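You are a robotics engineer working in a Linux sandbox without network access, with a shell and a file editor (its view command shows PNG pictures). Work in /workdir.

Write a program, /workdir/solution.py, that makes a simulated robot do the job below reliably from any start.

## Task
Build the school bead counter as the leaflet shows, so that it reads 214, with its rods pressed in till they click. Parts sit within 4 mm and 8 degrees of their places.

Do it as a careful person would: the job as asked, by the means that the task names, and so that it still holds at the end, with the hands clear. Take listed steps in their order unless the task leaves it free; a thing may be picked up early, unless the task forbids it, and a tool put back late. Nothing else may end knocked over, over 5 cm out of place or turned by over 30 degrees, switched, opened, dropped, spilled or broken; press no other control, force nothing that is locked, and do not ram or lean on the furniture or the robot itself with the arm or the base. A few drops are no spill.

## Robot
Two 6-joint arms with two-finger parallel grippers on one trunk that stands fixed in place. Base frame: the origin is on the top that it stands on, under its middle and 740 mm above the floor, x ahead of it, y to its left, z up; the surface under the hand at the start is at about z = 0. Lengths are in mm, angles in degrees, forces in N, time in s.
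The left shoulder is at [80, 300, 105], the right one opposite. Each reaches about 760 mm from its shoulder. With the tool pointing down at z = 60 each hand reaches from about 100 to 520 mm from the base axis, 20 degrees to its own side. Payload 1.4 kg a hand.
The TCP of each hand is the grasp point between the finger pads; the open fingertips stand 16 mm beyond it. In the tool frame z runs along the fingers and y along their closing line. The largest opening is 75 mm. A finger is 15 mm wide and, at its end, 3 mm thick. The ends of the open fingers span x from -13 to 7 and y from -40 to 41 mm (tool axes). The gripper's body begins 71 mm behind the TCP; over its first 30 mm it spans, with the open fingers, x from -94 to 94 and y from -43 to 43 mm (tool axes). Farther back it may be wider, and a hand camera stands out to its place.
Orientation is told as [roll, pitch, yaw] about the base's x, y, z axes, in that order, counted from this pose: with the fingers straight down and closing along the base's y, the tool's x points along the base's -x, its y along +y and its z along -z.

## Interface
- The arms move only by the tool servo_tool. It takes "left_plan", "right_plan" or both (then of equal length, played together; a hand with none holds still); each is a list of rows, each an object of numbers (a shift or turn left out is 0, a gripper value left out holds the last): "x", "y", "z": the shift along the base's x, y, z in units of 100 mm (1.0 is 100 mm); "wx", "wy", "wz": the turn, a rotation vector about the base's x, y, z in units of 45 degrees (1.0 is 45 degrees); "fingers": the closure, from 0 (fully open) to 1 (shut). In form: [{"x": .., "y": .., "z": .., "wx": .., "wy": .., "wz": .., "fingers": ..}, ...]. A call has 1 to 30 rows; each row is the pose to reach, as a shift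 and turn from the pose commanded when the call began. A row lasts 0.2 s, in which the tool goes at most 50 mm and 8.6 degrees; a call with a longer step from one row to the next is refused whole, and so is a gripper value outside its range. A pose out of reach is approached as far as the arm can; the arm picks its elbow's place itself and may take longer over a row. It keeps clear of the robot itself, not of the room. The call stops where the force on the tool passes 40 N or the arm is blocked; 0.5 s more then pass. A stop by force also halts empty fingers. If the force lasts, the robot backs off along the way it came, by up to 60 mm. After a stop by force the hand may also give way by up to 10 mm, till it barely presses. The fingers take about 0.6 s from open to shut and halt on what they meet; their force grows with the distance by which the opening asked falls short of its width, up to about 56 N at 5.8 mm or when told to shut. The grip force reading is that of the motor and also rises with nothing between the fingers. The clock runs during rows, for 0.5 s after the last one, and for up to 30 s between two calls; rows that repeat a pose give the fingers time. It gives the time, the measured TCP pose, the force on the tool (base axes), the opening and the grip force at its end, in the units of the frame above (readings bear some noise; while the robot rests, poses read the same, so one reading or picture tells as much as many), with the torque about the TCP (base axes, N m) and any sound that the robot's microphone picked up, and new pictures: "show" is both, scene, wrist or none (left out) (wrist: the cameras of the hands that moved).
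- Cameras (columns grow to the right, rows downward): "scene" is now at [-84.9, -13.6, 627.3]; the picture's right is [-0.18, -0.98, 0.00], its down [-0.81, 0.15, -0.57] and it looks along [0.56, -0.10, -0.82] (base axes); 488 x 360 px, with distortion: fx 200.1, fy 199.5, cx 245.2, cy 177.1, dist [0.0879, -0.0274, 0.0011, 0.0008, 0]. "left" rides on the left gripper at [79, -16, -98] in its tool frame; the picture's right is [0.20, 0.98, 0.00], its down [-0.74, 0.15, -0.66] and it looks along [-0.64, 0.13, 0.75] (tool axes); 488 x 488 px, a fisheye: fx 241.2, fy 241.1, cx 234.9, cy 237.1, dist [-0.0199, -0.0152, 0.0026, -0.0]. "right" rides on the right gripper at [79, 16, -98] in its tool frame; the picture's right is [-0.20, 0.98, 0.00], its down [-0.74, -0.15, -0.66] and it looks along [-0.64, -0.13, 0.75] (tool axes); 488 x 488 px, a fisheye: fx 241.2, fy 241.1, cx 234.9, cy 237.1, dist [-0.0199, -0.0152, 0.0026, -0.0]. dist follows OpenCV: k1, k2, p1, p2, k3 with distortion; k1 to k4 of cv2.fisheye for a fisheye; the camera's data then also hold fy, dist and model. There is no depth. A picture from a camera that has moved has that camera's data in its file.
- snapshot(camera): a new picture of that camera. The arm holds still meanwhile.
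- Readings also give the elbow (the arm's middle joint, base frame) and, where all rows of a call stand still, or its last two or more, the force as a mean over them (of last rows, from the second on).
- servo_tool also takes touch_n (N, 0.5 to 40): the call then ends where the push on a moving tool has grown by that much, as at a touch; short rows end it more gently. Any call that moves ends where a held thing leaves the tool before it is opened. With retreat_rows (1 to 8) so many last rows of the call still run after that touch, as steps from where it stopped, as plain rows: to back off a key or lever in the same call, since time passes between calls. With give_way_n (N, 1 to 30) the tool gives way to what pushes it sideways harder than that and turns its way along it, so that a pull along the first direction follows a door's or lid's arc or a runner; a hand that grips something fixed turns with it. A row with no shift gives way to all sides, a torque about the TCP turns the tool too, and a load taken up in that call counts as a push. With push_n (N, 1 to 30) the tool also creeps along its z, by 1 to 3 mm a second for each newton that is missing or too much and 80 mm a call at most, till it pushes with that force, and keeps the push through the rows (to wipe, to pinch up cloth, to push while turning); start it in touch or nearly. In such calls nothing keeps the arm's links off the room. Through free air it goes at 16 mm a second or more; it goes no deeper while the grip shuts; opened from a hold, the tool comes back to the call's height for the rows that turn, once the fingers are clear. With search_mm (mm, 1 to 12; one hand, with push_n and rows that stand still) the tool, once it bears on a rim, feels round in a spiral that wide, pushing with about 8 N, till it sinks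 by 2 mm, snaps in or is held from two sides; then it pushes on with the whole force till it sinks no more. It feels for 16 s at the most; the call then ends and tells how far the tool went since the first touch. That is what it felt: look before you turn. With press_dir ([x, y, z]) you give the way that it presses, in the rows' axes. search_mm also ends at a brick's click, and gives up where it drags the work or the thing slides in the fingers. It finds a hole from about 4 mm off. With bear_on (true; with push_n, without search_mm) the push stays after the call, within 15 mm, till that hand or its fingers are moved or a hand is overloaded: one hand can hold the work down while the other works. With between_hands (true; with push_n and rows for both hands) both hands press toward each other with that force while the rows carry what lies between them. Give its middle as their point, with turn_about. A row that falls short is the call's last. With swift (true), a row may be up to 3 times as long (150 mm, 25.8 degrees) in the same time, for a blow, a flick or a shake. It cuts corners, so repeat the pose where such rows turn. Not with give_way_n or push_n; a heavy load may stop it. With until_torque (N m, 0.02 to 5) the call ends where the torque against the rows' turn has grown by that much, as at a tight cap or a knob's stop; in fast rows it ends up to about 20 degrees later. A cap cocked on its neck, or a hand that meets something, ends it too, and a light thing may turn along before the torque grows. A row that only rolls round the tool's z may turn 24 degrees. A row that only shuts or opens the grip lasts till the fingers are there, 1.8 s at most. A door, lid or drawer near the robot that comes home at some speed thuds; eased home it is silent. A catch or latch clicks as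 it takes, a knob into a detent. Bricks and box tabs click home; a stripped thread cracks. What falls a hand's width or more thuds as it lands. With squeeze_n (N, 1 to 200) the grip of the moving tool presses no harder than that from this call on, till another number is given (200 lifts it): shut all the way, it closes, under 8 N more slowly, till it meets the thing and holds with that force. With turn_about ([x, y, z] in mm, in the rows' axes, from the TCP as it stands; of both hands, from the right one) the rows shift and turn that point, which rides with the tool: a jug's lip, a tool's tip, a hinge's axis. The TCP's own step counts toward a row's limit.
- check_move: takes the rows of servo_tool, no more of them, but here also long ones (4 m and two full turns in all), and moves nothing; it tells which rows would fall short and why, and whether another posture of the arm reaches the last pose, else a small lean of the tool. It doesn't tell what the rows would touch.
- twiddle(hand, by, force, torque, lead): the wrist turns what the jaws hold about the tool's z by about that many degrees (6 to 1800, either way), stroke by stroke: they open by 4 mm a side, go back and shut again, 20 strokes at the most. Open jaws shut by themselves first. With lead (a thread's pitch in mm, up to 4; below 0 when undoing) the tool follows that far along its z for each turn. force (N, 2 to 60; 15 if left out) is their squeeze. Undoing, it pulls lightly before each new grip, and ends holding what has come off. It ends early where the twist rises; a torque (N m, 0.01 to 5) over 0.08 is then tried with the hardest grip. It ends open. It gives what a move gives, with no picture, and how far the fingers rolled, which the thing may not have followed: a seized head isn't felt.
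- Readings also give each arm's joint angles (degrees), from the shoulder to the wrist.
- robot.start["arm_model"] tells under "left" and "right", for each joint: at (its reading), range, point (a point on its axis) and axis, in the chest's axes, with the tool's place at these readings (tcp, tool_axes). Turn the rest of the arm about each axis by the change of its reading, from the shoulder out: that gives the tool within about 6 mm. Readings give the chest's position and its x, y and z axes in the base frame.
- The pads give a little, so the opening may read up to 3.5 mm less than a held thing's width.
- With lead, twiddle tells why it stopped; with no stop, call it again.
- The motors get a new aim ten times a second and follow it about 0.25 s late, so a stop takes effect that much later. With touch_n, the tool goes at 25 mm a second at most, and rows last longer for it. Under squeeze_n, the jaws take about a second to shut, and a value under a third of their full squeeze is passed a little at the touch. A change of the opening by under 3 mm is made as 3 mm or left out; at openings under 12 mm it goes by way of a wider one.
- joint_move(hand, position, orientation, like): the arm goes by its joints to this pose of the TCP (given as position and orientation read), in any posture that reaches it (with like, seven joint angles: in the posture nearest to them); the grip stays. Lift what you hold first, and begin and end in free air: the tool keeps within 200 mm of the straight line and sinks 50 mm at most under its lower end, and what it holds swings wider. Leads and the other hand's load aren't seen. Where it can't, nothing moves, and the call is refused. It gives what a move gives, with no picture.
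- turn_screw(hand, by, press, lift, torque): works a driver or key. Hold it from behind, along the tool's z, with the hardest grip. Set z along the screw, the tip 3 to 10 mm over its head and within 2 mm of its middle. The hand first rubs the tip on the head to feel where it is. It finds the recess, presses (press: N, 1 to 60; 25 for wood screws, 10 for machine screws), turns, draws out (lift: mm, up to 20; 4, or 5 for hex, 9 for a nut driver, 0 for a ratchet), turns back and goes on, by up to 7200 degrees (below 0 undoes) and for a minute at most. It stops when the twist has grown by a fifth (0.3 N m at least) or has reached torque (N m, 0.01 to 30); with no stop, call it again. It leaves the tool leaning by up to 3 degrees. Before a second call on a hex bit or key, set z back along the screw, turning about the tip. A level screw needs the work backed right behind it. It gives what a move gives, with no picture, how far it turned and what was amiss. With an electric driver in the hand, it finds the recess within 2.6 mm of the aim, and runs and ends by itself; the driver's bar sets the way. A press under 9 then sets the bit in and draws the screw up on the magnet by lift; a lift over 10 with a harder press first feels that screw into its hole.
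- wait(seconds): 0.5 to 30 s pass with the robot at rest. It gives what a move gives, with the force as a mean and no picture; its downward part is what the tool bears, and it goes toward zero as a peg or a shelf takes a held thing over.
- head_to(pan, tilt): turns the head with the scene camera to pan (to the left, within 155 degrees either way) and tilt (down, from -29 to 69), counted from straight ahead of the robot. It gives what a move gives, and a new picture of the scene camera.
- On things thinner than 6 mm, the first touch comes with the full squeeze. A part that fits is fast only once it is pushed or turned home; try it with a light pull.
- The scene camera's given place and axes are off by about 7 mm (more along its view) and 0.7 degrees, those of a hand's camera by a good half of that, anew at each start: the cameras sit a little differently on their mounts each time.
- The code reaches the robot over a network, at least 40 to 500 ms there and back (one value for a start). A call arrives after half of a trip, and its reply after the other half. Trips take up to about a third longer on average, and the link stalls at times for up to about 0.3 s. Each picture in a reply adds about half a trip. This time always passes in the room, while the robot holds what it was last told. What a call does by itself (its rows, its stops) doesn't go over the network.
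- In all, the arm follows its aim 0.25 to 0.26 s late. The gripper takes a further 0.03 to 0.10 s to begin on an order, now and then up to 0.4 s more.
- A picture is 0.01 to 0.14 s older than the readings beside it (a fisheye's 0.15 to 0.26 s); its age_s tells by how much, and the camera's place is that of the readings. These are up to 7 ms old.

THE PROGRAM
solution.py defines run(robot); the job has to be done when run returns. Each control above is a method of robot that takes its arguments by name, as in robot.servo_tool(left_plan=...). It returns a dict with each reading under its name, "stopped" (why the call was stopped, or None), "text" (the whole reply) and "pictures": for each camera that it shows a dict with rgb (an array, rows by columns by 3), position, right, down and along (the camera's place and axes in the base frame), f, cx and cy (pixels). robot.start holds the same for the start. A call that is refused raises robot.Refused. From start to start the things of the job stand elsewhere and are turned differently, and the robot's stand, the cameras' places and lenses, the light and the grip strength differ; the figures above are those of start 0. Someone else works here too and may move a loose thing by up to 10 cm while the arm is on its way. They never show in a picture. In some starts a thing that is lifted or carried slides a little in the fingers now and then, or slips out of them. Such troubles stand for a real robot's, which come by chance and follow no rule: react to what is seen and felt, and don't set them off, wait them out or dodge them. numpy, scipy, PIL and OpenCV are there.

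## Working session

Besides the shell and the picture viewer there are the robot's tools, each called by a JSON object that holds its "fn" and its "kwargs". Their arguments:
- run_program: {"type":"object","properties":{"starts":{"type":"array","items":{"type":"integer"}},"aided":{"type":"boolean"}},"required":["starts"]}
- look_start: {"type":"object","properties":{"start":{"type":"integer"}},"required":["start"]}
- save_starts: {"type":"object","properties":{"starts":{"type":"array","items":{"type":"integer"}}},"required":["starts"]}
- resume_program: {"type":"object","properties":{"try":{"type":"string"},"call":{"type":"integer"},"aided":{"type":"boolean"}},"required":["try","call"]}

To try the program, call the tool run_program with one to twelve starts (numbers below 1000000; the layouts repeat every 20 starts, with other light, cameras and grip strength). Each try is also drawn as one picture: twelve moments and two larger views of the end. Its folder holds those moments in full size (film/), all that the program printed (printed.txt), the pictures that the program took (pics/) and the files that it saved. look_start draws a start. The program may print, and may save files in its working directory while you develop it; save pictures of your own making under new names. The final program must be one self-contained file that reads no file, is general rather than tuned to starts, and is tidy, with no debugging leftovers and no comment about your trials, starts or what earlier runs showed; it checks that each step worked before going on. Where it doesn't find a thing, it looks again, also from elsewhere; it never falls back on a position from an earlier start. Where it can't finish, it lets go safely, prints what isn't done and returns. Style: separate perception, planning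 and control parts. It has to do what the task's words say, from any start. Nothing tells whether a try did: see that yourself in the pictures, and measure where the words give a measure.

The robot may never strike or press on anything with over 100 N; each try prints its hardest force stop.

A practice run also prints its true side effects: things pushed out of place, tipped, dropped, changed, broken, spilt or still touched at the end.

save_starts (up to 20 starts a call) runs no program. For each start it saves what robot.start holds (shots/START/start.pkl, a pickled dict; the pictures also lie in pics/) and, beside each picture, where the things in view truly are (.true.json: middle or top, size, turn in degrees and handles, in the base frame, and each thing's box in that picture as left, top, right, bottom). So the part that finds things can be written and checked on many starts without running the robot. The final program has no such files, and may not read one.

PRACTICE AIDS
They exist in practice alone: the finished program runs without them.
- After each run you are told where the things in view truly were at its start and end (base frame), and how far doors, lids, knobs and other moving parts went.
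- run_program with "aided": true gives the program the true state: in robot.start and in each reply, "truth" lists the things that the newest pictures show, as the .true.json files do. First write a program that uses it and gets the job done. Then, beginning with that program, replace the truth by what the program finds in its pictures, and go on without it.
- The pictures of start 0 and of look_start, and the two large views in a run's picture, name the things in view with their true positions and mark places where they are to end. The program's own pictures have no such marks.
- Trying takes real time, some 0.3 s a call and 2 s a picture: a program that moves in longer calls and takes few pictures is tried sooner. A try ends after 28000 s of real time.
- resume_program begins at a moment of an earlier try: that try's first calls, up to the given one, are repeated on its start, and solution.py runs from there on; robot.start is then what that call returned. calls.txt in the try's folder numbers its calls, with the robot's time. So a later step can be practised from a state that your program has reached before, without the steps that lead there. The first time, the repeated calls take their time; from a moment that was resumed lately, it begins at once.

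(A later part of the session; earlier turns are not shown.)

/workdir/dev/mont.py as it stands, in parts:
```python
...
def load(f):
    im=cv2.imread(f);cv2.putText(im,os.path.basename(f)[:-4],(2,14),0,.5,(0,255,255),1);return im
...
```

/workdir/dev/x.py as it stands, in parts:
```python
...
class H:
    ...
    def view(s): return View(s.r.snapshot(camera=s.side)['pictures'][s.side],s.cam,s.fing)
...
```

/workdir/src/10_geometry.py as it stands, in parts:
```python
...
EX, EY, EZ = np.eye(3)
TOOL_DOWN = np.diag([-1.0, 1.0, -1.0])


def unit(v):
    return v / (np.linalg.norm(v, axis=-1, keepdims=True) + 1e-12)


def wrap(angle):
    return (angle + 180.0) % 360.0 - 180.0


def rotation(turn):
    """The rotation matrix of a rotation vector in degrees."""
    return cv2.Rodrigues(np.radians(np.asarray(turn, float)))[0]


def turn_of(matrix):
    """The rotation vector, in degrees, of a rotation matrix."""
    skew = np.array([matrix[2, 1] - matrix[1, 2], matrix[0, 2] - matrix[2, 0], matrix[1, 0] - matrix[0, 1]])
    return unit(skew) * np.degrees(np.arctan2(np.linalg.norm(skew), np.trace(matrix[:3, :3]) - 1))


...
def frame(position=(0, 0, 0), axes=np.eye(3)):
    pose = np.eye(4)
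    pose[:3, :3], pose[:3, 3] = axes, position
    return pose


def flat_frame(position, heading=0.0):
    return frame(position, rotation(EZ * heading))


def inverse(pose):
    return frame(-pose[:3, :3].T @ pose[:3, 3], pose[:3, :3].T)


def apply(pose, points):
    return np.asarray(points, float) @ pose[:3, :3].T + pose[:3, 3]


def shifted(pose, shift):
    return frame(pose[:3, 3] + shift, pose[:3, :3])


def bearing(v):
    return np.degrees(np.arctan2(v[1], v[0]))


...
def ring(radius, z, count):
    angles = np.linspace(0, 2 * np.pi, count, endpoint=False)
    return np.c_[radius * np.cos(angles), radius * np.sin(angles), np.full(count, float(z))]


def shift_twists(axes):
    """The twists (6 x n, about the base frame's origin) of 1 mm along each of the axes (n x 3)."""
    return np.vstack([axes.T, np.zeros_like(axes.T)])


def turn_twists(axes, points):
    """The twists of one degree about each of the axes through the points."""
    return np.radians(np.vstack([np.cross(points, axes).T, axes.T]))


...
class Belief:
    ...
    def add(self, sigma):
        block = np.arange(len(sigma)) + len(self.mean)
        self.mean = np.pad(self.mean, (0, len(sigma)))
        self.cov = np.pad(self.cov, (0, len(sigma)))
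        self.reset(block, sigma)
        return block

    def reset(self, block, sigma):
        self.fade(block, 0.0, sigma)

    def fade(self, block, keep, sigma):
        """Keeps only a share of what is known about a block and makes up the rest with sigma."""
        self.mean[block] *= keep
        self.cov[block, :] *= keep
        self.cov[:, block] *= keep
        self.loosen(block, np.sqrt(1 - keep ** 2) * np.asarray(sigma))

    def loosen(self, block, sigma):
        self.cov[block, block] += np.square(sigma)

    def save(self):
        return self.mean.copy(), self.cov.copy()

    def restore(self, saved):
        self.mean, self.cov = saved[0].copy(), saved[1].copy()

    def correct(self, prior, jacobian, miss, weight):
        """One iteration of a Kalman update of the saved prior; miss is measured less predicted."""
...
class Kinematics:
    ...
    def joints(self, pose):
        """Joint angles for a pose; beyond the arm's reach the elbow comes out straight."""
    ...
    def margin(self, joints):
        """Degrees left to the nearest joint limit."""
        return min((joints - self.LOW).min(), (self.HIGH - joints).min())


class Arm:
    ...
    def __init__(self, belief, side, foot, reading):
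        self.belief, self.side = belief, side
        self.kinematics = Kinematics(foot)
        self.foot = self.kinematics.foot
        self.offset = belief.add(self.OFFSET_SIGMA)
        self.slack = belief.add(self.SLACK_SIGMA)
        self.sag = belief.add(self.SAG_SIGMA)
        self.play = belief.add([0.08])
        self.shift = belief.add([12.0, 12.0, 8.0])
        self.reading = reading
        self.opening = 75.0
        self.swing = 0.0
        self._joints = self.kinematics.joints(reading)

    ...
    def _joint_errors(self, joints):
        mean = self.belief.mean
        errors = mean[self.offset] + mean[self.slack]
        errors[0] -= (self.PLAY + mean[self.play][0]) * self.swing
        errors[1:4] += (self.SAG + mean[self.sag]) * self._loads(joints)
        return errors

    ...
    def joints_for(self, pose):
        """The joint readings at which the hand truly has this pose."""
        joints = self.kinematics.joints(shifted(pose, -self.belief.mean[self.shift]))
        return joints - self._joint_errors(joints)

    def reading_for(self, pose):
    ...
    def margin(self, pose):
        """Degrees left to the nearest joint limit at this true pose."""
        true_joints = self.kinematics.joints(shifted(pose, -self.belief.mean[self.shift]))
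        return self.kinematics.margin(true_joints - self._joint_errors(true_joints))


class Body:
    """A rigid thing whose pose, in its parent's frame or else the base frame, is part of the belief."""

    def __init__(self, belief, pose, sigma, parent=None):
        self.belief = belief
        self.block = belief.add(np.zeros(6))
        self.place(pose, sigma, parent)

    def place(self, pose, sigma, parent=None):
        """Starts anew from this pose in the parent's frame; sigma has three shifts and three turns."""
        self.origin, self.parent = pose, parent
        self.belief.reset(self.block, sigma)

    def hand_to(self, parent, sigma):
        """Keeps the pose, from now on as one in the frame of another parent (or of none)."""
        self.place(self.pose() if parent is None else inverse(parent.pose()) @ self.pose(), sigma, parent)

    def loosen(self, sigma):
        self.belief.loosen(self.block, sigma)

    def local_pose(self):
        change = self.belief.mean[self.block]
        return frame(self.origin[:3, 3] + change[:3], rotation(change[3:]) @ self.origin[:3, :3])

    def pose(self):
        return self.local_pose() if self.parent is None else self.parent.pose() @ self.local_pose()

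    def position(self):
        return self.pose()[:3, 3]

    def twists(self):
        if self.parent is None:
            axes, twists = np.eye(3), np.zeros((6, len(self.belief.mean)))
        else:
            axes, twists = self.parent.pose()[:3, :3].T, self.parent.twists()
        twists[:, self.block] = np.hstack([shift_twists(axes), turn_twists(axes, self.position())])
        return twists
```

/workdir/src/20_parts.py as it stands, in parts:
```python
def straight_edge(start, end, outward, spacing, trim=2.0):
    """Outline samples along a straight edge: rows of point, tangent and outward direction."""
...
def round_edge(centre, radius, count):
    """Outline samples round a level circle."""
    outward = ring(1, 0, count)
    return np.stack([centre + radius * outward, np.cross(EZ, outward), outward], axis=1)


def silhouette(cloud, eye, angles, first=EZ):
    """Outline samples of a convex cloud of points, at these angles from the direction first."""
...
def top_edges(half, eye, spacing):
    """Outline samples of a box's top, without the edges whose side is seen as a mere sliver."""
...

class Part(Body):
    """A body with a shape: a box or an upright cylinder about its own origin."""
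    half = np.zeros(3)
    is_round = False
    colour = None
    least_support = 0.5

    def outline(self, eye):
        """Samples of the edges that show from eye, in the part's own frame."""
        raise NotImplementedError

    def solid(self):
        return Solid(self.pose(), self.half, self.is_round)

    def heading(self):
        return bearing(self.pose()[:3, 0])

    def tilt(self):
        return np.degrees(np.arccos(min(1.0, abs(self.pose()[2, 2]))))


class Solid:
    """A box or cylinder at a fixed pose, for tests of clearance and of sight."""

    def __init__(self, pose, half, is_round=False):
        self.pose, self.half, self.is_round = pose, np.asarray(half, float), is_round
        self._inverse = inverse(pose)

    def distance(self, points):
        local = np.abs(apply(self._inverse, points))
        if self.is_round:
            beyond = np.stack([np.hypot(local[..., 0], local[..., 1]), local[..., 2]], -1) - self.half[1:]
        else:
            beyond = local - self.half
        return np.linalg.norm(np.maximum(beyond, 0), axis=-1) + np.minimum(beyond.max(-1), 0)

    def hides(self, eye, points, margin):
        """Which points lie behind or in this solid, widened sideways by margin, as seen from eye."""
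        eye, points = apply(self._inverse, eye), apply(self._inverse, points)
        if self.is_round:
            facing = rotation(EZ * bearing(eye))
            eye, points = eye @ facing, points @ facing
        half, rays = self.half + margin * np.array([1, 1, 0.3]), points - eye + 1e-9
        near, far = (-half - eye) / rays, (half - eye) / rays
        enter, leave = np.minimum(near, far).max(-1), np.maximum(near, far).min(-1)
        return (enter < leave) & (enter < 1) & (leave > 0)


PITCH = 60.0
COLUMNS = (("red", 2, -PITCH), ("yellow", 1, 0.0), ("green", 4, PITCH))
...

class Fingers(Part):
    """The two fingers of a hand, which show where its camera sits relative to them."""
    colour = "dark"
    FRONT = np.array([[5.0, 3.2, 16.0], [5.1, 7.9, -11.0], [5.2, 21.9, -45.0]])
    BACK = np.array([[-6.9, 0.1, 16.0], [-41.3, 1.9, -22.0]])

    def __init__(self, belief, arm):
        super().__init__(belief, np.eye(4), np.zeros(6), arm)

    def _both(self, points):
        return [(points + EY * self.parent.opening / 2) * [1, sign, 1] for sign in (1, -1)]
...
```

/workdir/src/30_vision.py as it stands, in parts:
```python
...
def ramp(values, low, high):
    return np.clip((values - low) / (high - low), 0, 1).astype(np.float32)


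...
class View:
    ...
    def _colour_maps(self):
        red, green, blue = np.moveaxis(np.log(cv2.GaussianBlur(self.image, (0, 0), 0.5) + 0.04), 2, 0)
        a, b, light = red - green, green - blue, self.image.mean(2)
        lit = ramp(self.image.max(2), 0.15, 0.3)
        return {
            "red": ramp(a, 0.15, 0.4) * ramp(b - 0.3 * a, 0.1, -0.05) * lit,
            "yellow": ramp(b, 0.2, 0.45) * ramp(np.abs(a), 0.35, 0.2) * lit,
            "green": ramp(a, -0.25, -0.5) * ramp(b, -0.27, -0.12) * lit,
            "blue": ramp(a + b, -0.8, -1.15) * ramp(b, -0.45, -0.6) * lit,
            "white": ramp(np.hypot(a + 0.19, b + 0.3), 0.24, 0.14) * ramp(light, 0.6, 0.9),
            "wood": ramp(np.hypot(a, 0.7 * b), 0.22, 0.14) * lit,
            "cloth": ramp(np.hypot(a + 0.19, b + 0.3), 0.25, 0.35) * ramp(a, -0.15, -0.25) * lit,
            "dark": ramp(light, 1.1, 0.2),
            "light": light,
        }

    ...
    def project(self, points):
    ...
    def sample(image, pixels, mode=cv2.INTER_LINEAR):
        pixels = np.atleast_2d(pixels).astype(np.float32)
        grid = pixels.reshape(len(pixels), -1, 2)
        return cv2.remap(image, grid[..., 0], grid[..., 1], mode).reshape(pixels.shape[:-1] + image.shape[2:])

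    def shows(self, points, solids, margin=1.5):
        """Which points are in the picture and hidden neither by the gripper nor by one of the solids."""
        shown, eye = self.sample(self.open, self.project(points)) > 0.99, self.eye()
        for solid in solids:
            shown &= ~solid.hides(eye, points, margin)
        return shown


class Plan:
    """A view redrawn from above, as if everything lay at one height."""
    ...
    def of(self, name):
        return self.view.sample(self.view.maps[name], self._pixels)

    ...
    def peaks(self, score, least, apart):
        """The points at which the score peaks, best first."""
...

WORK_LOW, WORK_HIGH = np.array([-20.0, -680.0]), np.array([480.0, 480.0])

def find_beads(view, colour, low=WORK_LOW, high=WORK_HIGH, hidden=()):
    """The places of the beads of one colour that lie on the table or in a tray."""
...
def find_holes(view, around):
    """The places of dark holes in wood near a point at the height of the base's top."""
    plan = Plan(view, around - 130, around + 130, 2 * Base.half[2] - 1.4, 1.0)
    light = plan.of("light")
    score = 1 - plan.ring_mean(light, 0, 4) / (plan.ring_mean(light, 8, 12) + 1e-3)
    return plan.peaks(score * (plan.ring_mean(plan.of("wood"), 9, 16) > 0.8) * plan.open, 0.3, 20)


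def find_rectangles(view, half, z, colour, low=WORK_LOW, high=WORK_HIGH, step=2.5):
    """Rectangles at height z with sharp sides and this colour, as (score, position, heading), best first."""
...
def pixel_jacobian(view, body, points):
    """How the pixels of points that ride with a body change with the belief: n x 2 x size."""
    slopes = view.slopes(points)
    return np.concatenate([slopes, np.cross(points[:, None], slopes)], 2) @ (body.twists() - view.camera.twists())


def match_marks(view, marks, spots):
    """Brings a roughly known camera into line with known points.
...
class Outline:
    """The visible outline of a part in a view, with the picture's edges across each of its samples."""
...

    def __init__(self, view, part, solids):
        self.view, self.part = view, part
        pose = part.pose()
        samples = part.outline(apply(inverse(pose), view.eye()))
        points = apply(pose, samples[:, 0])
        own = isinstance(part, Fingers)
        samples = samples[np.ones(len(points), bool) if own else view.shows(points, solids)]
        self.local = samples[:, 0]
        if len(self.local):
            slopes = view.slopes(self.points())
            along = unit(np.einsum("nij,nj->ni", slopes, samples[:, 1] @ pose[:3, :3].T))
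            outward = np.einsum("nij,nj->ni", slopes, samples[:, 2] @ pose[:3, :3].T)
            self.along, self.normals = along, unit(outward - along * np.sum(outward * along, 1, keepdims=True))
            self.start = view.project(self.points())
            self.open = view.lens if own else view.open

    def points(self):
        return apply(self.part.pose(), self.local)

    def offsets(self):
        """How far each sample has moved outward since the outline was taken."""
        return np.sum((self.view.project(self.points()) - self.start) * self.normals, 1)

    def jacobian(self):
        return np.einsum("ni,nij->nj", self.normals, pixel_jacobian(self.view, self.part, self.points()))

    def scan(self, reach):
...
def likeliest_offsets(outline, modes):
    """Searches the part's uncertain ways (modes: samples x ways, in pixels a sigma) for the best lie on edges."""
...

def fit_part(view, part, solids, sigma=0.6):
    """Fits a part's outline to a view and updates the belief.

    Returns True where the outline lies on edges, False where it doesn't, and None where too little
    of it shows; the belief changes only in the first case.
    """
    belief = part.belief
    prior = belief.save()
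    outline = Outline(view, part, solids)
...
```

View /workdir/view/a.png

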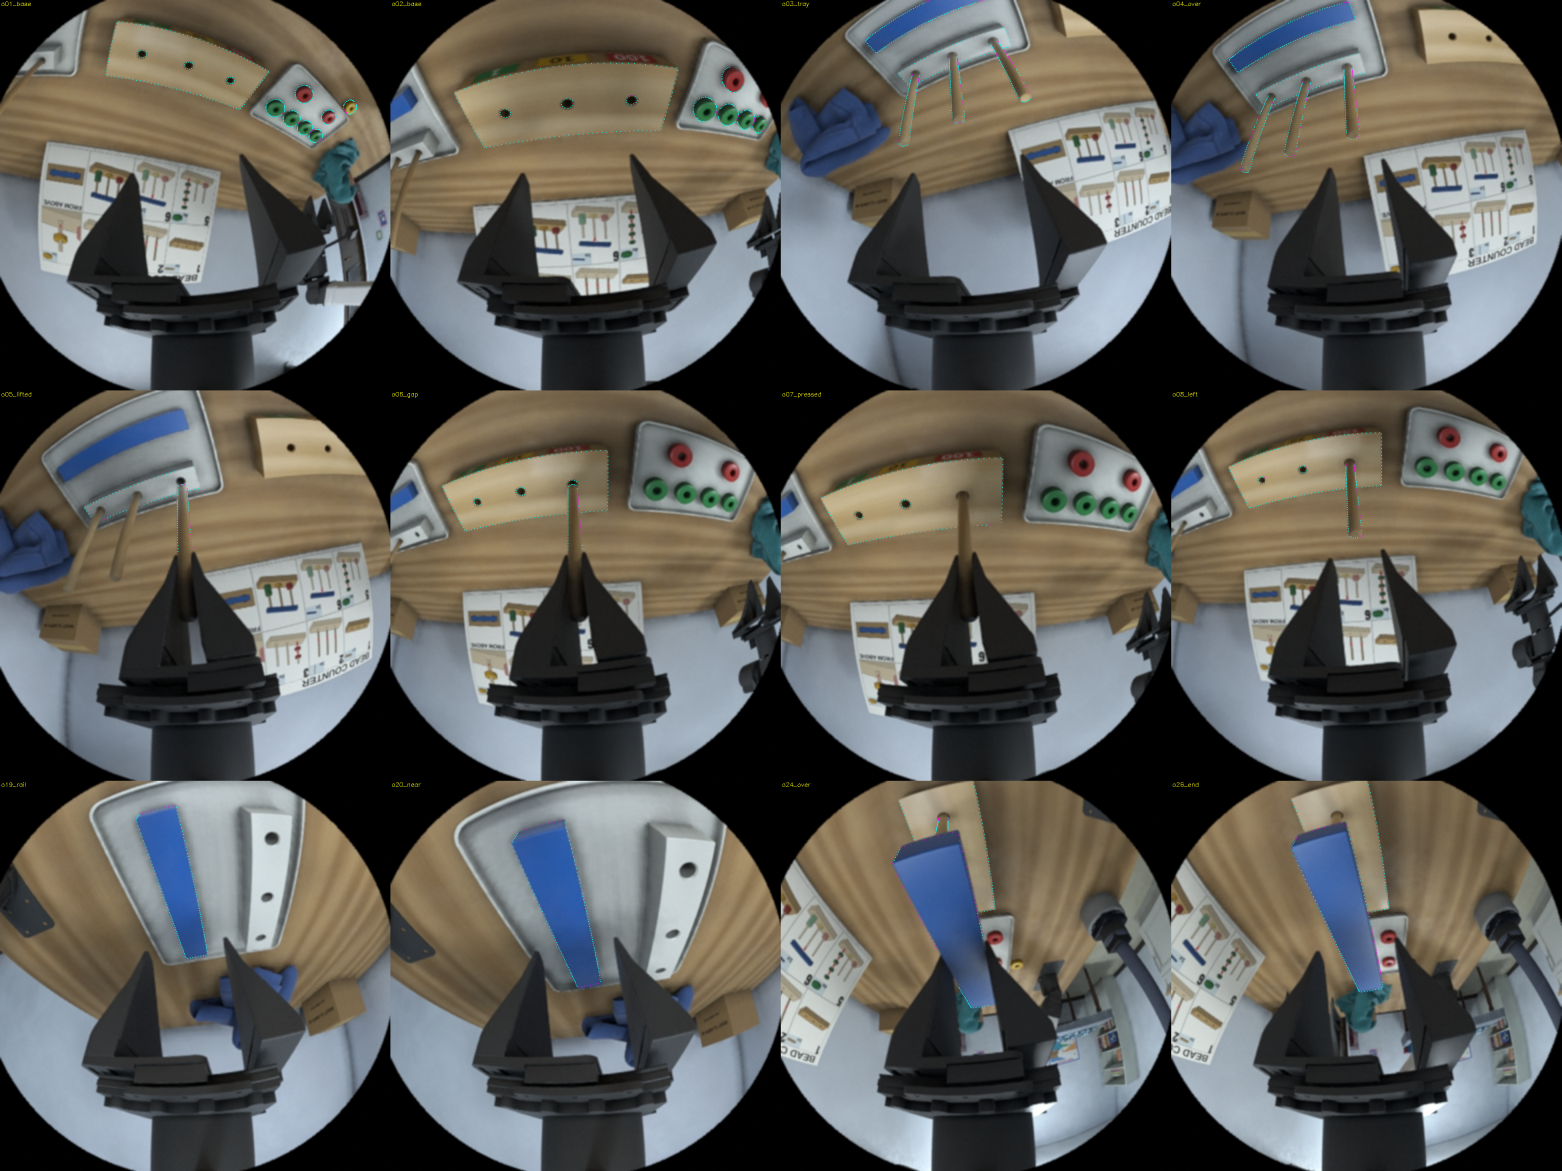

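```bash
cd /workdir; df -h . | tail -1; cp -r src /tmp/src_v0; python3 - <<'E'
import re
p='src/10_geometry.py';s=open(p).read()
s=s.replace('''    def loosen(self, block, sigma):
        self.cov[block, block] += np.square(sigma)
''','''    def loosen(self, block, sigma, ways=None):
        """Adds doubt of sigma along each entry of a block, or else along each column of ways."""
        modes = (np.eye(len(block)) if ways is None else ways) * sigma
        self.cov[np.ix_(block, block)] += modes @ modes.T
''')
a=s.index('class Body:');
s=s[:a]+'''class Body:
    """A rigid thing whose pose, in its parent's frame or else the base frame, is part of the belief."""

    def __init__(self, belief, pose=np.eye(4), sigma=np.zeros(6), parent=None):
        self.belief = belief
        self.block = belief.add(np.zeros(6))
        self.origin, self.parent, self.pivot = pose, parent, np.zeros(3)
        self.loosen(sigma)

    def place(self, pose, sigma, parent=None, pivot=(0, 0, 0)):
        """Starts anew from this pose in the parent's frame."""
        self.origin, self.parent, self.pivot = pose, parent, np.asarray(pivot, float)
        self.belief.reset(self.block, np.zeros(6))
        self.loosen(sigma)

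    def loosen(self, sigma):
        """Adds doubt: three shifts along the body's axes, and three turns about them through its pivot."""
        axes = self.local_pose()[:3, :3].T
        turns = np.vstack([np.radians(np.cross(self.pivot @ axes, axes)).T, axes.T])
        self.belief.loosen(self.block, np.asarray(sigma, float), np.hstack([shift_twists(axes), turns]))

    def local_pose(self):
        change = self.belief.mean[self.block]
        return frame(self.origin[:3, 3] + change[:3], rotation(change[3:]) @ self.origin[:3, :3])

    def pose(self):
        return self.local_pose() if self.parent is None else self.parent.pose() @ self.local_pose()

    def position(self):
        return self.pose()[:3, 3]

    def twists(self):
        if self.parent is None:
            axes, twists = np.eye(3), np.zeros((6, len(self.belief.mean)))
        else:
            axes, twists = self.parent.pose()[:3, :3].T, self.parent.twists()
        twists[:, self.block] = np.hstack([shift_twists(axes), turn_twists(axes, self.position())])
        return twists


'''
s=s.replace('''        self.opening = 75.0
        self.swing = 0.0
''','''        self.opening = WIDEST
        self.load = None
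        self.swing = 0.0
''')
s=s.replace('''TOOL_DOWN = np.diag([-1.0, 1.0, -1.0])
''','''TOOL_DOWN = np.diag([-1.0, 1.0, -1.0])
WIDEST = 75.0
''')
s=s.replace('''        true_joints = self.kinematics.joints(shifted(pose, -self.belief.mean[self.shift]))
        return self.kinematics.margin(true_joints - self._joint_errors(true_joints))
''','''        joints = self.kinematics.joints(shifted(pose, -self.belief.mean[self.shift]))
        return self.kinematics.margin(joints - self.belief.mean[self.offset])
''')
s=s.replace('''def bearing(v):''','''def between(a, b, share):
    """The pose a share of the straight way from pose a to pose b."""
    turn = turn_of(b[:3, :3] @ a[:3, :3].T)
    return frame(a[:3, 3] + share * (b[:3, 3] - a[:3, 3]), rotation(share * turn) @ a[:3, :3])


def gap_between(a, b):
    """The distance and the angle from pose a to pose b."""
    return np.linalg.norm(b[:3, 3] - a[:3, 3]), np.linalg.norm(turn_of(b[:3, :3] @ a[:3, :3].T))


def bearing(v):''')
open(p,'w').write(s)

p='src/20_parts.py';s=open(p).read()
a=s.index('class Part(Body):');b=s.index('class Solid:');c=s.index('PITCH = 60.0');d=s.index('class Fingers(Part):')
solid=s[b:c]
new='''class Part(Body):
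    """A body with a shape: a box or an upright cylinder about its own origin.

    known tells that it has had a place, lost that this place is in doubt. swell is how far outside
    the shape its edges show in pictures.
    """
    name = "part"
    half = np.zeros(3)
    is_round = False
    colour = None
    least_support = 0.5
    edge_sigma = 0.6
    SWELL_SIGMA = [0.3]

    def __init__(self, belief, parent=None):
        super().__init__(belief, parent=parent)
        self.swell = belief.add(self.SWELL_SIGMA)
        self.known, self.lost = False, True

    def outline(self, eye):
        """Samples of the edges that show from eye, in the part's own frame."""
        raise NotImplementedError

    def solids(self):
        return [Solid(self.pose(), self.half, self.is_round)]

    def covers(self, point, margin=0.0):
        """Whether the point lies under or over the part."""
        return bool(np.all(np.abs(apply(inverse(self.pose()), point))[:2] < self.half[:2] + margin))

    def heading(self):
        return bearing(self.pose()[:3, 0])

    def tilt(self):
        return np.degrees(np.arccos(min(1.0, abs(self.pose()[2, 2]))))


COLUMNS = (("red", 2), ("yellow", 1), ("green", 4))


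class Base(Part):
    """The wooden base with its three holes, which are counted along its x.

    sense is positive once its labels have shown that x runs from the hundreds to the units.
    """
    name = "base"
    half = np.array([100.0, 40.0, 15.0])
    least_support = 0.68
    PITCH = 60.0
    HOLE_DEPTH = 20.0

    def __init__(self, belief):
        super().__init__(belief)
        self.rods = [None, None, None]
        self.stacks = [[], [], []]
        self.sense = 0.0

    def mouth(self, hole):
        """The middle of a hole's mouth in the base's frame."""
        return np.array([(hole - 1) * self.PITCH, 0.0, self.half[2]])

    def hole_of(self, column):
        return column if self.sense > 0 else 2 - column

    def outline(self, eye):
        holes = [round_edge(self.mouth(i) - 1.4 * EZ, 5.4, 12) for i in range(3) if self.rods[i] is None]
        return np.vstack(top_edges(self.half, eye, 5.0) + holes)


class Rod(Part):
    name = "rod"
    half = np.array([5.0, 5.0, 75.0])
    is_round = True
    least_support = 0.45
    HELD_SIGMA = np.array([1.0, 0.3, 2.0, 0.5, 0.7, 0.0])
    _END = np.vstack([ring(4.3, 75.0, 36), ring(5.0, 74.3, 36)])

    def outline(self, eye):
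        facing = unit(eye * [1, 1, 0])
        sine = min(0.9, self.half[0] / np.hypot(*eye[:2]))
        edges = []
        for sign in (1, -1):
            out = facing * sine + sign * np.cross(EZ, facing) * np.sqrt(1 - sine ** 2)
            edges.append(straight_edge(5 * out - 74 * EZ, 5 * out + 74 * EZ, out, 3.0))
            edges.append(silhouette(sign * self._END, eye, np.linspace(-45, 45, 7), sign * EZ))
        return np.vstack(edges)


class Bead(Part):
    half = np.array([17.0, 17.0, 6.5])
    is_round = True
    least_support = 0.45
    edge_sigma = 1.2
    HELD_SIGMA = np.array([1.2, 0.4, 1.5, 0.7, 2.0, 0.0])
    _HULL = np.vstack([ring(13.6 + 3.2 * np.cos(angle), sign * (3.3 + 3.2 * np.sin(angle)), 72)
                       for sign in (1, -1) for angle in np.linspace(0, np.pi / 2, 5)])

    def __init__(self, belief, colour):
        super().__init__(belief)
        self.colour, self.name = colour, colour + " bead"

    def outline(self, eye):
        return silhouette(self._HULL, eye, np.arange(0, 360, 7.5))


class Rail(Part):
    name = "rail"
    half = np.array([82.5, 13.0, 9.0])
    colour = "blue"
    HELD_SIGMA = np.array([1.5, 0.4, 1.5, 0.7, 2.0, 0.7])
    ROUNDING = 0.4
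    SOCKET_DEPTH = 10.0

    def outline(self, eye):
        edges = []
        faces = [sign * axis for axis in np.eye(3) for sign in (1, -1)]
        for a, b in itertools.combinations(faces, 2):
            if a @ b == 0 and (eye @ a > self.half @ np.abs(a)) != (eye @ b > self.half @ np.abs(b)):
                middle, along = (self.half - self.ROUNDING) * (a + b), self.half * np.cross(a, b)
                edges.append(straight_edge(middle - along, middle + along, unit(a + b), 3.0))
        return np.vstack(edges)


class Tray(Part):
    """A white tray with a low rim."""
    colour = "white"
    least_support = 0.6
    FLOOR = 4.0

    def __init__(self, belief, name, length, width):
        super().__init__(belief)
        self.name, self.half = name, np.array([length, width, 13.0]) / 2

    def outline(self, eye):
        edges = []
        for out, along in ((EX, EY), (-EX, EY), (EY, EX), (-EY, EX)):
            middle = self.half * (out + EZ)
            if (eye - middle) @ out < 0.2 * eye[2]:
                edges.append(straight_edge(middle - self.half * along, middle + self.half * along, out, 8.0, 14.0))
        return np.vstack(edges)

    def solids(self):
        return [Solid(self.pose() @ frame((self.half - 2.0) * out), self.half * (1 - np.abs(out)) + 2.0 * np.abs(out))
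                for out in (EX, -EX, EY, -EY)]


class Holder(Part):
    """The block in the rod tray in which the rods stand."""
    name = "rod holder"
    half = np.array([75.0, 15.0, 13.0])
    least_support = 0.4
    OFF_MIDDLE = 40.0
    PITCH = 55.0
    HOLE_DEPTH = 24.0

    def mouth(self, hole):
        return np.array([(hole - 1) * self.PITCH, 0.0, self.half[2]])

    def outline(self, eye):
        return np.vstack(top_edges(self.half, eye, 5.0))


'''
fing=s[d:].replace('''
    def __init__(self, belief, arm):
        super().__init__(belief, np.eye(4), np.zeros(6), arm)
''','''    SWELL_SIGMA = [0.05]
''')
open(p,'w').write(s[:a]+solid+new+fing)

p='src/30_vision.py';s=open(p).read()
s=s.replace('''    def __init__(self, view, part, solids):
        self.view, self.part = view, part
        pose = part.pose()
        samples = part.outline(apply(inverse(pose), view.eye()))
        points = apply(pose, samples[:, 0])
        own = isinstance(part, Fingers)
        samples = samples[np.ones(len(points), bool) if own else view.shows(points, solids)]
        self.local = samples[:, 0]
        if len(self.local):
            slopes = view.slopes(self.points())
            along = unit(np.einsum("nij,nj->ni", slopes, samples[:, 1] @ pose[:3, :3].T))
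            outward = np.einsum("nij,nj->ni", slopes, samples[:, 2] @ pose[:3, :3].T)
            self.along, self.normals = along, unit(outward - along * np.sum(outward * along, 1, keepdims=True))
            self.start = view.project(self.points())
            self.open = view.lens if own else view.open

    def points(self):
        return apply(self.part.pose(), self.local)
''','''    def __init__(self, view, part, solids, alike=()):
        """solids may hide the part; against those in alike, which have its colour, it has no edge."""
        self.view, self.part = view, part
        pose, eye = part.pose(), view.eye()
        samples = part.outline(apply(inverse(pose), eye))
        if part is not view.fingers:
            points = apply(pose, samples[:, 0])
            shown = view.shows(points, solids)
            for solid in alike:
                shown &= ~solid.hides(eye, eye + 3 * (points - eye), 1.0)
            samples = samples[shown]
        self.local, self.outward = samples[:, 0], samples[:, 2]
        if len(self.local):
            slopes = view.slopes(self.points())
            along = unit(np.einsum("nij,nj->ni", slopes, samples[:, 1] @ pose[:3, :3].T))
            outward = np.einsum("nij,nj->ni", slopes, self.outward @ pose[:3, :3].T)
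            self.along, self.normals = along, unit(outward - along * np.sum(outward * along, 1, keepdims=True))
            self.scale = np.sum(outward * self.normals, 1)
            self.start = view.project(self.points())
            self.open = view.lens if part is view.fingers else view.open

    def points(self):
        return apply(self.part.pose(), self.local + self.part.belief.mean[self.part.swell] * self.outward)
''')
s=s.replace('''        return np.einsum("ni,nij->nj", self.normals, pixel_jacobian(self.view, self.part, self.points()))
''','''        jacobian = np.einsum("ni,nij->nj", self.normals, pixel_jacobian(self.view, self.part, self.points()))
        jacobian[:, self.part.swell[0]] = self.scale
        return jacobian

    def support(self, on_edge):
        """The share of samples that lie on edges; a whole side of a box without any counts against it."""
        shares = [np.mean(on_edge)]
        if not self.part.is_round:
            sides = [self.outward @ out > 0.6 for out in (EX, -EX, EY, -EY)]
            shares += [0.3 + 1.5 * np.mean(on_edge[side]) for side in sides if side.sum() >= 8]
        return min(shares)
''')
a=s.index('def fit_part(')
s=s[:a]+'''def fit_part(view, part, solids, alike=()):
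    """Fits a part's outline to a view and updates the belief.

    Returns the outline's support, or None where too little of it shows; the belief changes only
    where the support is enough.
    """
    belief = part.belief
    outline = Outline(view, part, solids, alike)
    if len(outline.local) < 14:
        return None
    before = belief.save()
    belief.fade(part.swell, 0.7, part.SWELL_SIGMA)
    prior, jacobian = belief.save(), outline.jacobian()
    values, vectors = np.linalg.eigh(jacobian @ belief.cov @ jacobian.T)
    if values[-1] > len(values) * 0.8 ** 2:
        modes = (vectors * np.sqrt(np.maximum(values, 1e-9)))[:, -6:]
        belief.correct(prior, jacobian, likeliest_offsets(outline, modes), np.full(len(modes), 0.5))
    for width in (2.0, 1.2, 0.8):
        outline = Outline(view, part, solids, alike)
        if len(outline.local) < 10:
            belief.restore(before)
            return None
        places, merit = outline.edges(5.0)
        rows = np.arange(len(places))
        for _ in range(3):
            miss = places - outline.offsets()[:, None]
            best = np.argmax(merit * np.exp(-0.5 * (miss / (1.5 * width)) ** 2), 1)
            miss, found = miss[rows, best], merit[rows, best]
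            belief.correct(prior, outline.jacobian(), miss, found / (1 + (miss / width) ** 2) ** 2 / part.edge_sigma ** 2)
    support = outline.support((np.abs(miss) < np.maximum(1.0, 0.6 * outline.scale)) & (found > 0.25))
    if support < part.least_support:
        belief.restore(before)
    return support


def pin(view, part, points):
    """Ties a roughly placed part to the pixels at which these points of it now show."""
    points = apply(part.pose(), points)
    jacobian = pixel_jacobian(view, part, points).reshape(2 * len(points), -1)
    blur = np.maximum(1.0, 2.0 * np.linalg.norm(view.slopes(points), axis=2).ravel())
    part.belief.correct(part.belief.save(), jacobian, np.zeros(len(jacobian)), 1 / blur ** 2)


def read_labels(view, base, solids):
    """Evidence that the base's x runs from the red label to the green one (above 0) or the other way.

    The labels are on one long side, with the red one on the left of whoever faces them.
    """
    side = np.sign(apply(inverse(base.pose()), view.eye())[1])
    patch = np.array([[x, side * base.half[1], z] for x in np.linspace(-17, 17, 11) for z in (-6.0, -2.0, 2.0, 6.0)])
    redness = []
    for x in (-base.PITCH, base.PITCH):
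        points = apply(base.pose(), patch + x * EX)
        across = view.slopes(points[:1])[0] @ base.pose()[:3, ::2]
        height = 2 * base.half[2] * abs(np.linalg.det(across)) / np.linalg.norm(across[:, 0])
        points = points[view.shows(points, solids)]
        if len(points) < len(patch) / 2 or height < 6:
            return 0.0
        colours = np.log(view.sample(view.image, view.project(points)) + 0.03)
        redness.append(np.median(colours[:, 0] - colours[:, 1]))
    contrast = redness[0] - redness[1]
    if abs(contrast) > 0.5 and np.sign(contrast) == -side:
        return -3.0 * side
    return side if abs(contrast) < 0.15 else 0.0


def find_heaps(view):
    """Cylinders that cover the heaps of cloth on the table."""
    plan = Plan(view, WORK_LOW - [0, 200], WORK_HIGH + [50, 150], 30.0, 5.0)
    cloth = (plan.of("cloth") > 0.5).astype(np.uint8)
    cloth = cv2.morphologyEx(cloth, cv2.MORPH_OPEN, cv2.getStructuringElement(cv2.MORPH_ELLIPSE, (13, 13)))
    depth = cv2.distanceTransform(cloth, cv2.DIST_L2, 3) * plan.step
    heaps = []
    for point in plan.peaks(depth, 24, 40):
        radius = depth[np.all(plan.points == point, -1)][0]
        heaps.append(Solid(frame(point * [1, 1, 0]), [0.7 * radius, 0.7 * radius, min(125.0, 2.5 * radius)], True))
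    return heaps
'''
s=s.replace('WORK_LOW, WORK_HIGH = np.array([-20.0, -680.0]), np.array([480.0, 480.0])','WORK_LOW, WORK_HIGH = np.array([40.0, -600.0]), np.array([450.0, 450.0])')
s=s.replace('''"blue": ramp(a + b, -0.8, -1.15) * ramp(b, -0.45, -0.6) * lit,''','''"blue": ramp(a + b, -0.65, -1.0) * ramp(b, -0.38, -0.55) * lit,''')
open(p,'w').write(s)
E
cat > src/35_scene.py <<'E'


class Scene:
    """Keeps track of the parts: fits them anew in each view, and searches for those that aren't in their place."""
    DRIFT = np.array([0.3, 0.3, 0.0, 0.0, 0.0, 0.15])
    NUDGE = np.array([6.0, 6.0, 0.0, 0.0, 0.0, 3.0])
    ANYWHERE = np.array([40.0, 40.0, 0.0, 0.0, 0.0, 8.0])
    SIGHT = 480.0

    def __init__(self, belief):
        self.belief = belief
        self.base, self.rail, self.holder = Base(belief), Rail(belief), Holder(belief)
        self.bead_tray, self.rod_tray = Tray(belief, "bead tray", 215, 130), Tray(belief, "rod tray", 210, 155)
        self.rods = [Rod(belief) for _ in range(3)]
        self.beads = [Bead(belief, colour) for colour, count in COLUMNS for _ in range(count)]
        self.parts = [self.base, self.bead_tray, self.rod_tray, self.holder, self.rail] + self.rods + self.beads
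        self.heaps = []

    # ---- What is known

    def obstacles(self, *left_out):
        """The solids of all that stands on the table."""
        standing = [part for part in self.parts if part.known and not isinstance(part.parent, Arm)]
        return self.heaps + [solid for part in standing if part not in left_out for solid in part.solids()]

    def _screens(self, part):
        return [solid for other in self.parts if other is not part and not other.lost for solid in other.solids()]

    def floor(self, point):
        """The height at which a small thing rests at this point."""
        for part, height in ((self.base, 2 * Base.half[2]), (self.bead_tray, Tray.FLOOR), (self.rod_tray, Tray.FLOOR)):
            if part.known and part.covers(point):
                return height
        return 0.0

    def loose_beads(self, colour):
        return [bead for bead in self.beads if bead.colour == colour and bead.parent is not self.base]

    # ---- What the hands have done

    def grasped(self, arm, part, point):
        """The arm has shut its fingers on this point of the part, which lines the part up with the pads."""
        local = inverse(arm.pose()) @ part.pose()
        up = unit(local[:3, 2] * [1, 0, 1])
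        across = EY if part.is_round else EY * np.sign(local[1, 1])
        axes = np.column_stack([np.cross(across, up), across, up])
        part.hold = frame(apply(local, point) * [1, 0, 1] - axes @ point, axes)
        part.place(part.hold, part.HELD_SIGMA, arm, point)
        arm.load = part

    def touched(self, part, excess):
        """A held part met its seat this much later than expected: it sits that much higher in the fingers."""
        part.hold = part.local_pose() @ frame(excess * EZ)
        part.place(part.hold, part.HELD_SIGMA, part.parent, part.pivot)

    def released(self, arm, pose, sigma, parent=None, pivot=(0, 0, 0)):
        part, arm.load = arm.load, None
        part.place(pose, sigma, parent, pivot)
        part.lost = False

    def slipped_out(self, arm):
        part, position = arm.load, arm.load.position()
        self.released(arm, flat_frame([*position[:2], part.half.min()], part.heading()), self.NUDGE)
        part.lost = True

    # ---- Pictures of the head's camera

    def overview(self, view):
        """Takes rough places for the lost parts from a view of the whole table."""
        self._search_beads(view, WORK_LOW, WORK_HIGH)
        for part in (self.base, self.bead_tray, self.rod_tray, self.rail):
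            if part.lost and part.parent is None:
                self._search(view, part, WORK_LOW, WORK_HIGH)

    def first_overview(self, view):
        """Finds the base, the beads with their tray, and the heaps of cloth."""
        self.heaps = find_heaps(view)
        self._search(view, self.base, WORK_LOW, WORK_HIGH)
        spots = [point for colour, count in COLUMNS for point in find_beads(view, colour)[:count]]
        if spots:
            self._search(view, self.bead_tray, *self._region(np.median(spots, 0)))
        self._search_beads(view, WORK_LOW, WORK_HIGH)

    # ---- Pictures of the hands' cameras

    def calibrate(self, view):
        """Lines up a hand's camera with the holes and beads; returns whether enough of them matched."""
        marks = [(bead.colour, bead, np.zeros(3)) for bead in self.beads if not bead.lost]
        spots = [(colour, view.project(point)) for colour, _ in COLUMNS for point in find_beads(view, colour)]
        if not self.base.lost:
            marks += [("hole", self.base, self.base.mouth(hole) - 1.4 * EZ) for hole in range(3)]
            spots += [("hole", view.project(point)) for point in find_holes(view, self.base.position())]
        return len(marks) > 2 and match_marks(view, marks, spots) > 2

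    def observe(self, view, wanted=(), around=None):
        """Fits the parts in sight and searches for lost ones, around a point or their last place.

        Returns the parts that the view confirms.
        """
        confirmed = []
        for part in self.parts:
            in_sight = part.known and (part in wanted or np.linalg.norm(part.position() - view.eye()) < self.SIGHT)
            found = self._track(view, part) if in_sight else None
            if found is not None:
                part.lost = not found
            sought = part in wanted or (found is False and part in (self.base, self.rod_tray, self.bead_tray))
            if part.lost and sought and part.parent is None and not isinstance(part, Bead):
                found = self._search(view, part, *self._region(part.position() if around is None else around))
            if found:
                confirmed.append(part)
                if part is self.rod_tray and not self.holder.known:
                    self._find_holder(view)
        confirmed += self._search_beads(view, *self._region(view.eye(), self.SIGHT))
        if self.base in confirmed:
            self.base.sense += read_labels(view, self.base, self._screens(self.base))
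        return confirmed

    def _fit(self, view, part):
        """Whether the part's outline lies on edges in the view; None where too little of it shows."""
        alike = [solid for other in self.beads if other is not part and other.colour == part.colour and not other.lost
                 for solid in other.solids()]
        support = fit_part(view, part, self._screens(part), alike)
        return None if support is None else bool(support >= part.least_support)

    def _track(self, view, part):
        if isinstance(part.parent, Arm):
            return self._track_held(view, part)
        if part.parent is not None:
            return self._fit(view, part)
        arm = view.camera.parent
        for sigma, slack in ((self.DRIFT, 0.0), (self.NUDGE, 3.0)):
            saved = self.belief.save()
            part.loosen(sigma)
            self.belief.loosen(arm.slack, slack * arm.SLACK_SIGMA)
            found = self._fit(view, part)
            if found:
                return True
            self.belief.restore(saved)
            if found is None:
                return None
        return False

    def _track_held(self, view, part):
        """Fits a held part as it was gripped, or else as having slid and turned between the pads."""
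        for sigma in (part.HELD_SIGMA, part.HELD_SIGMA + [3.0, 0.0, 5.0, 0.0, 6.0, 0.0]):
            part.place(part.hold, sigma, part.parent, part.pivot)
            if self._fit(view, part):
                return True
        part.place(part.hold, part.HELD_SIGMA, part.parent, part.pivot)
        return False

    # ---- Searching

    @staticmethod
    def _region(middle, reach=140.0):
        return np.clip(middle[:2] - reach, WORK_LOW, WORK_HIGH - 50), np.clip(middle[:2] + reach, WORK_LOW + 50, WORK_HIGH)

    def _adopt(self, view, part, point, heading):
        """Tries a place for a part whose middle shows at point; a hand's camera has to confirm it."""
        saved, earlier = self.belief.save(), (part.origin, part.parent, part.pivot)
        height = part.half[2] + (self.floor(point) if isinstance(part, (Bead, Rail)) else 0.0)
        sighted = height if part.is_round else height + part.half[2]
        point = view.eye() + (point - view.eye()) * (sighted - view.eye()[2]) / (point[2] - view.eye()[2])
        part.place(flat_frame([*point[:2], height], heading), self.ANYWHERE)
        pin(view, part, [np.zeros(3)] if part.is_round else [part.half * [sign, 0, 1] for sign in (1, -1)])
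        if view.fingers is None or self._fit(view, part):
            part.known, part.lost = True, False
            return True
        self.belief.restore(saved)
        part.origin, part.parent, part.pivot = earlier
        return False

    def _search(self, view, part, low, high):
        """Searches a region for the base, a tray or the rail."""
        if part.is_round:
            return False
        others = [other for other in (self.base, self.bead_tray, self.rod_tray) if other is not part and not other.lost]
        top = 2 * part.half[2] + (Tray.FLOOR if part is self.rail else 0.0)
        for score, point, heading in find_rectangles(view, part.half, top, part.colour or "wood", low, high, 3.0)[:3]:
            if part.known and abs(wrap(heading - part.heading())) > 90:
                heading += 180
            taken = part is not self.rail and any(other.covers(point, 30) for other in others)
            if score > 0.25 and not taken and self._adopt(view, part, point, heading):
                return True
        return False

    def _search_beads(self, view, low, high):
        """Gives each lost bead a place of its colour that no other bead has; returns those beads."""
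        found = []
        for colour, _ in COLUMNS:
            lost = [bead for bead in self.loose_beads(colour) if bead.lost and bead.parent is None]
            taken = [solid for part in self.beads + [self.base] if not part.lost for solid in part.solids()]
            for point in find_beads(view, colour, low, high, taken) if lost else []:
                bead = min(lost, key=lambda bead: np.linalg.norm(bead.position() - point), default=None)
                if bead and self._adopt(view, bead, point, 0.0):
                    lost.remove(bead)
                    found.append(bead)
        return found

    def _find_holder(self, view):
        """Finds on which side of their tray the rods stand."""
        def place(side):
            self.holder.place(frame([0, side * Holder.OFF_MIDDLE, Tray.FLOOR + Holder.half[2] - self.rod_tray.half[2]]),
                              [1.0, 1.0, 0.3, 0.0, 0.0, 0.5], self.rod_tray)
            for hole, rod in enumerate(self.rods):
                rod.place(frame(self.holder.mouth(hole) + (Rod.half[2] - Holder.HOLE_DEPTH) * EZ),
                          [0.4, 0.4, 0.3, 0.8, 0.8, 0.0], self.holder, -Rod.half * EZ)

        saved, counts = self.belief.save(), {}
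        for side in (1, -1):
            place(side)
            counts[side] = sum(bool(self._fit(view, part)) for part in [self.holder] + self.rods)
            self.belief.restore(saved)
        side = max(counts, key=counts.get)
        if counts[side] >= counts[-side] + 2:
            place(side)
            for part in [self.holder] + self.rods:
                part.known, part.lost = True, False
E
python3 - <<'E'
import pickle,glob,cv2,numpy as np
log=pickle.load(open('/workdir/runs/007_start14/log.pkl','rb'))
fs=sorted(glob.glob('/workdir/runs/007_start14/pics/*'));print(fs[:10],len(fs))
p=log[4][2]['pictures']['right'];print(log[4][0],list(log[4][2].keys()))
for f in fs[:12]:
    if f.endswith('png'):
        im=cv2.imread(f)[...,::-1]
        print(f,im.shape, im.shape==p['rgb'].shape and np.abs(im.astype(int)-p['rgb']).max())
print([ (r.get('heard'),r['stopped']) for n,k,r in log if r.get('heard')])
print(log[0][2]['arm_model']['left'] if isinstance(log[0][2]['arm_model']['left'],dict) else log[0][2]['arm_model']['left'][:1])
E
```

```text
/dev/vda        252G  1.7G   80G   3% /
['/workdir/runs/007_start14/pics/000_left.json', '/workdir/runs/007_start14/pics/000_left.png', '/workdir/runs/007_start14/pics/000_right.json', '/workdir/runs/007_start14/pics/000_right.png', '/workdir/runs/007_start14/pics/000_scene.json', '/workdir/runs/007_start14/pics/000_scene.png', '/workdir/runs/007_start14/pics/004_right.json', '/workdir/runs/007_start14/pics/004_right.png', '/workdir/runs/007_start14/pics/007_right.json', '/workdir/runs/007_start14/pics/007_right.png'] 66
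snapshot ['stopped', 'text', 'taken', 'truth', 'pictures']
/workdir/runs/007_start14/pics/000_left.png (488, 488, 3) 192
/workdir/runs/007_start14/pics/000_right.png (488, 488, 3) 206
/workdir/runs/007_start14/pics/000_scene.png (360, 488, 3) False
/workdir/runs/007_start14/pics/004_right.png (488, 488, 3) 0
/workdir/runs/007_start14/pics/007_right.png (488, 488, 3) 192
/workdir/runs/007_start14/pics/010_right.png (488, 488, 3) 201
[('snap', None), ('snap', None), ('snap', None)]
{'at': [0.4, 25.54, 0.0, 76.9, 78.67, 89.51, 0.4], 'range': [[-148.0, 173.0], [-88.0, 118.0], [0.0, 0.0], [2.0, 175.0], [-88.0, 88.0], [2.0, 178.0], [-118.0, 118.0]], 'point': [[60.0, 300.0, -40.9], [80.0, 299.8, 0.0], [80.0, 299.8, 0.0], [193.8, 299.0, 238.2], [446.0, 297.3, 244.1], [484.0, 297.0, 169.3], [443.9, 297.0, 134.8]], 'axis': [[0.0, 0.0, -1.0], [0.0071, 1.0, 0.0], [0.0, 0.0, 0.0], [0.0071, 1.0, 0.0], [0.0071, 1.0, 0.0], [0.9998, -0.0071, -0.0192], [0.0193, 0.0084, 0.9998]], 'slides': [False, False, False, False, False, False, False], 'tcp': [397.4, 295.9, 4.7], 'tool_axes': [[-0.9998, 0.0001, 0.0193], [0.0, 1.0, -0.0084], [-0.0193, -0.0084, -0.9998]]}
```

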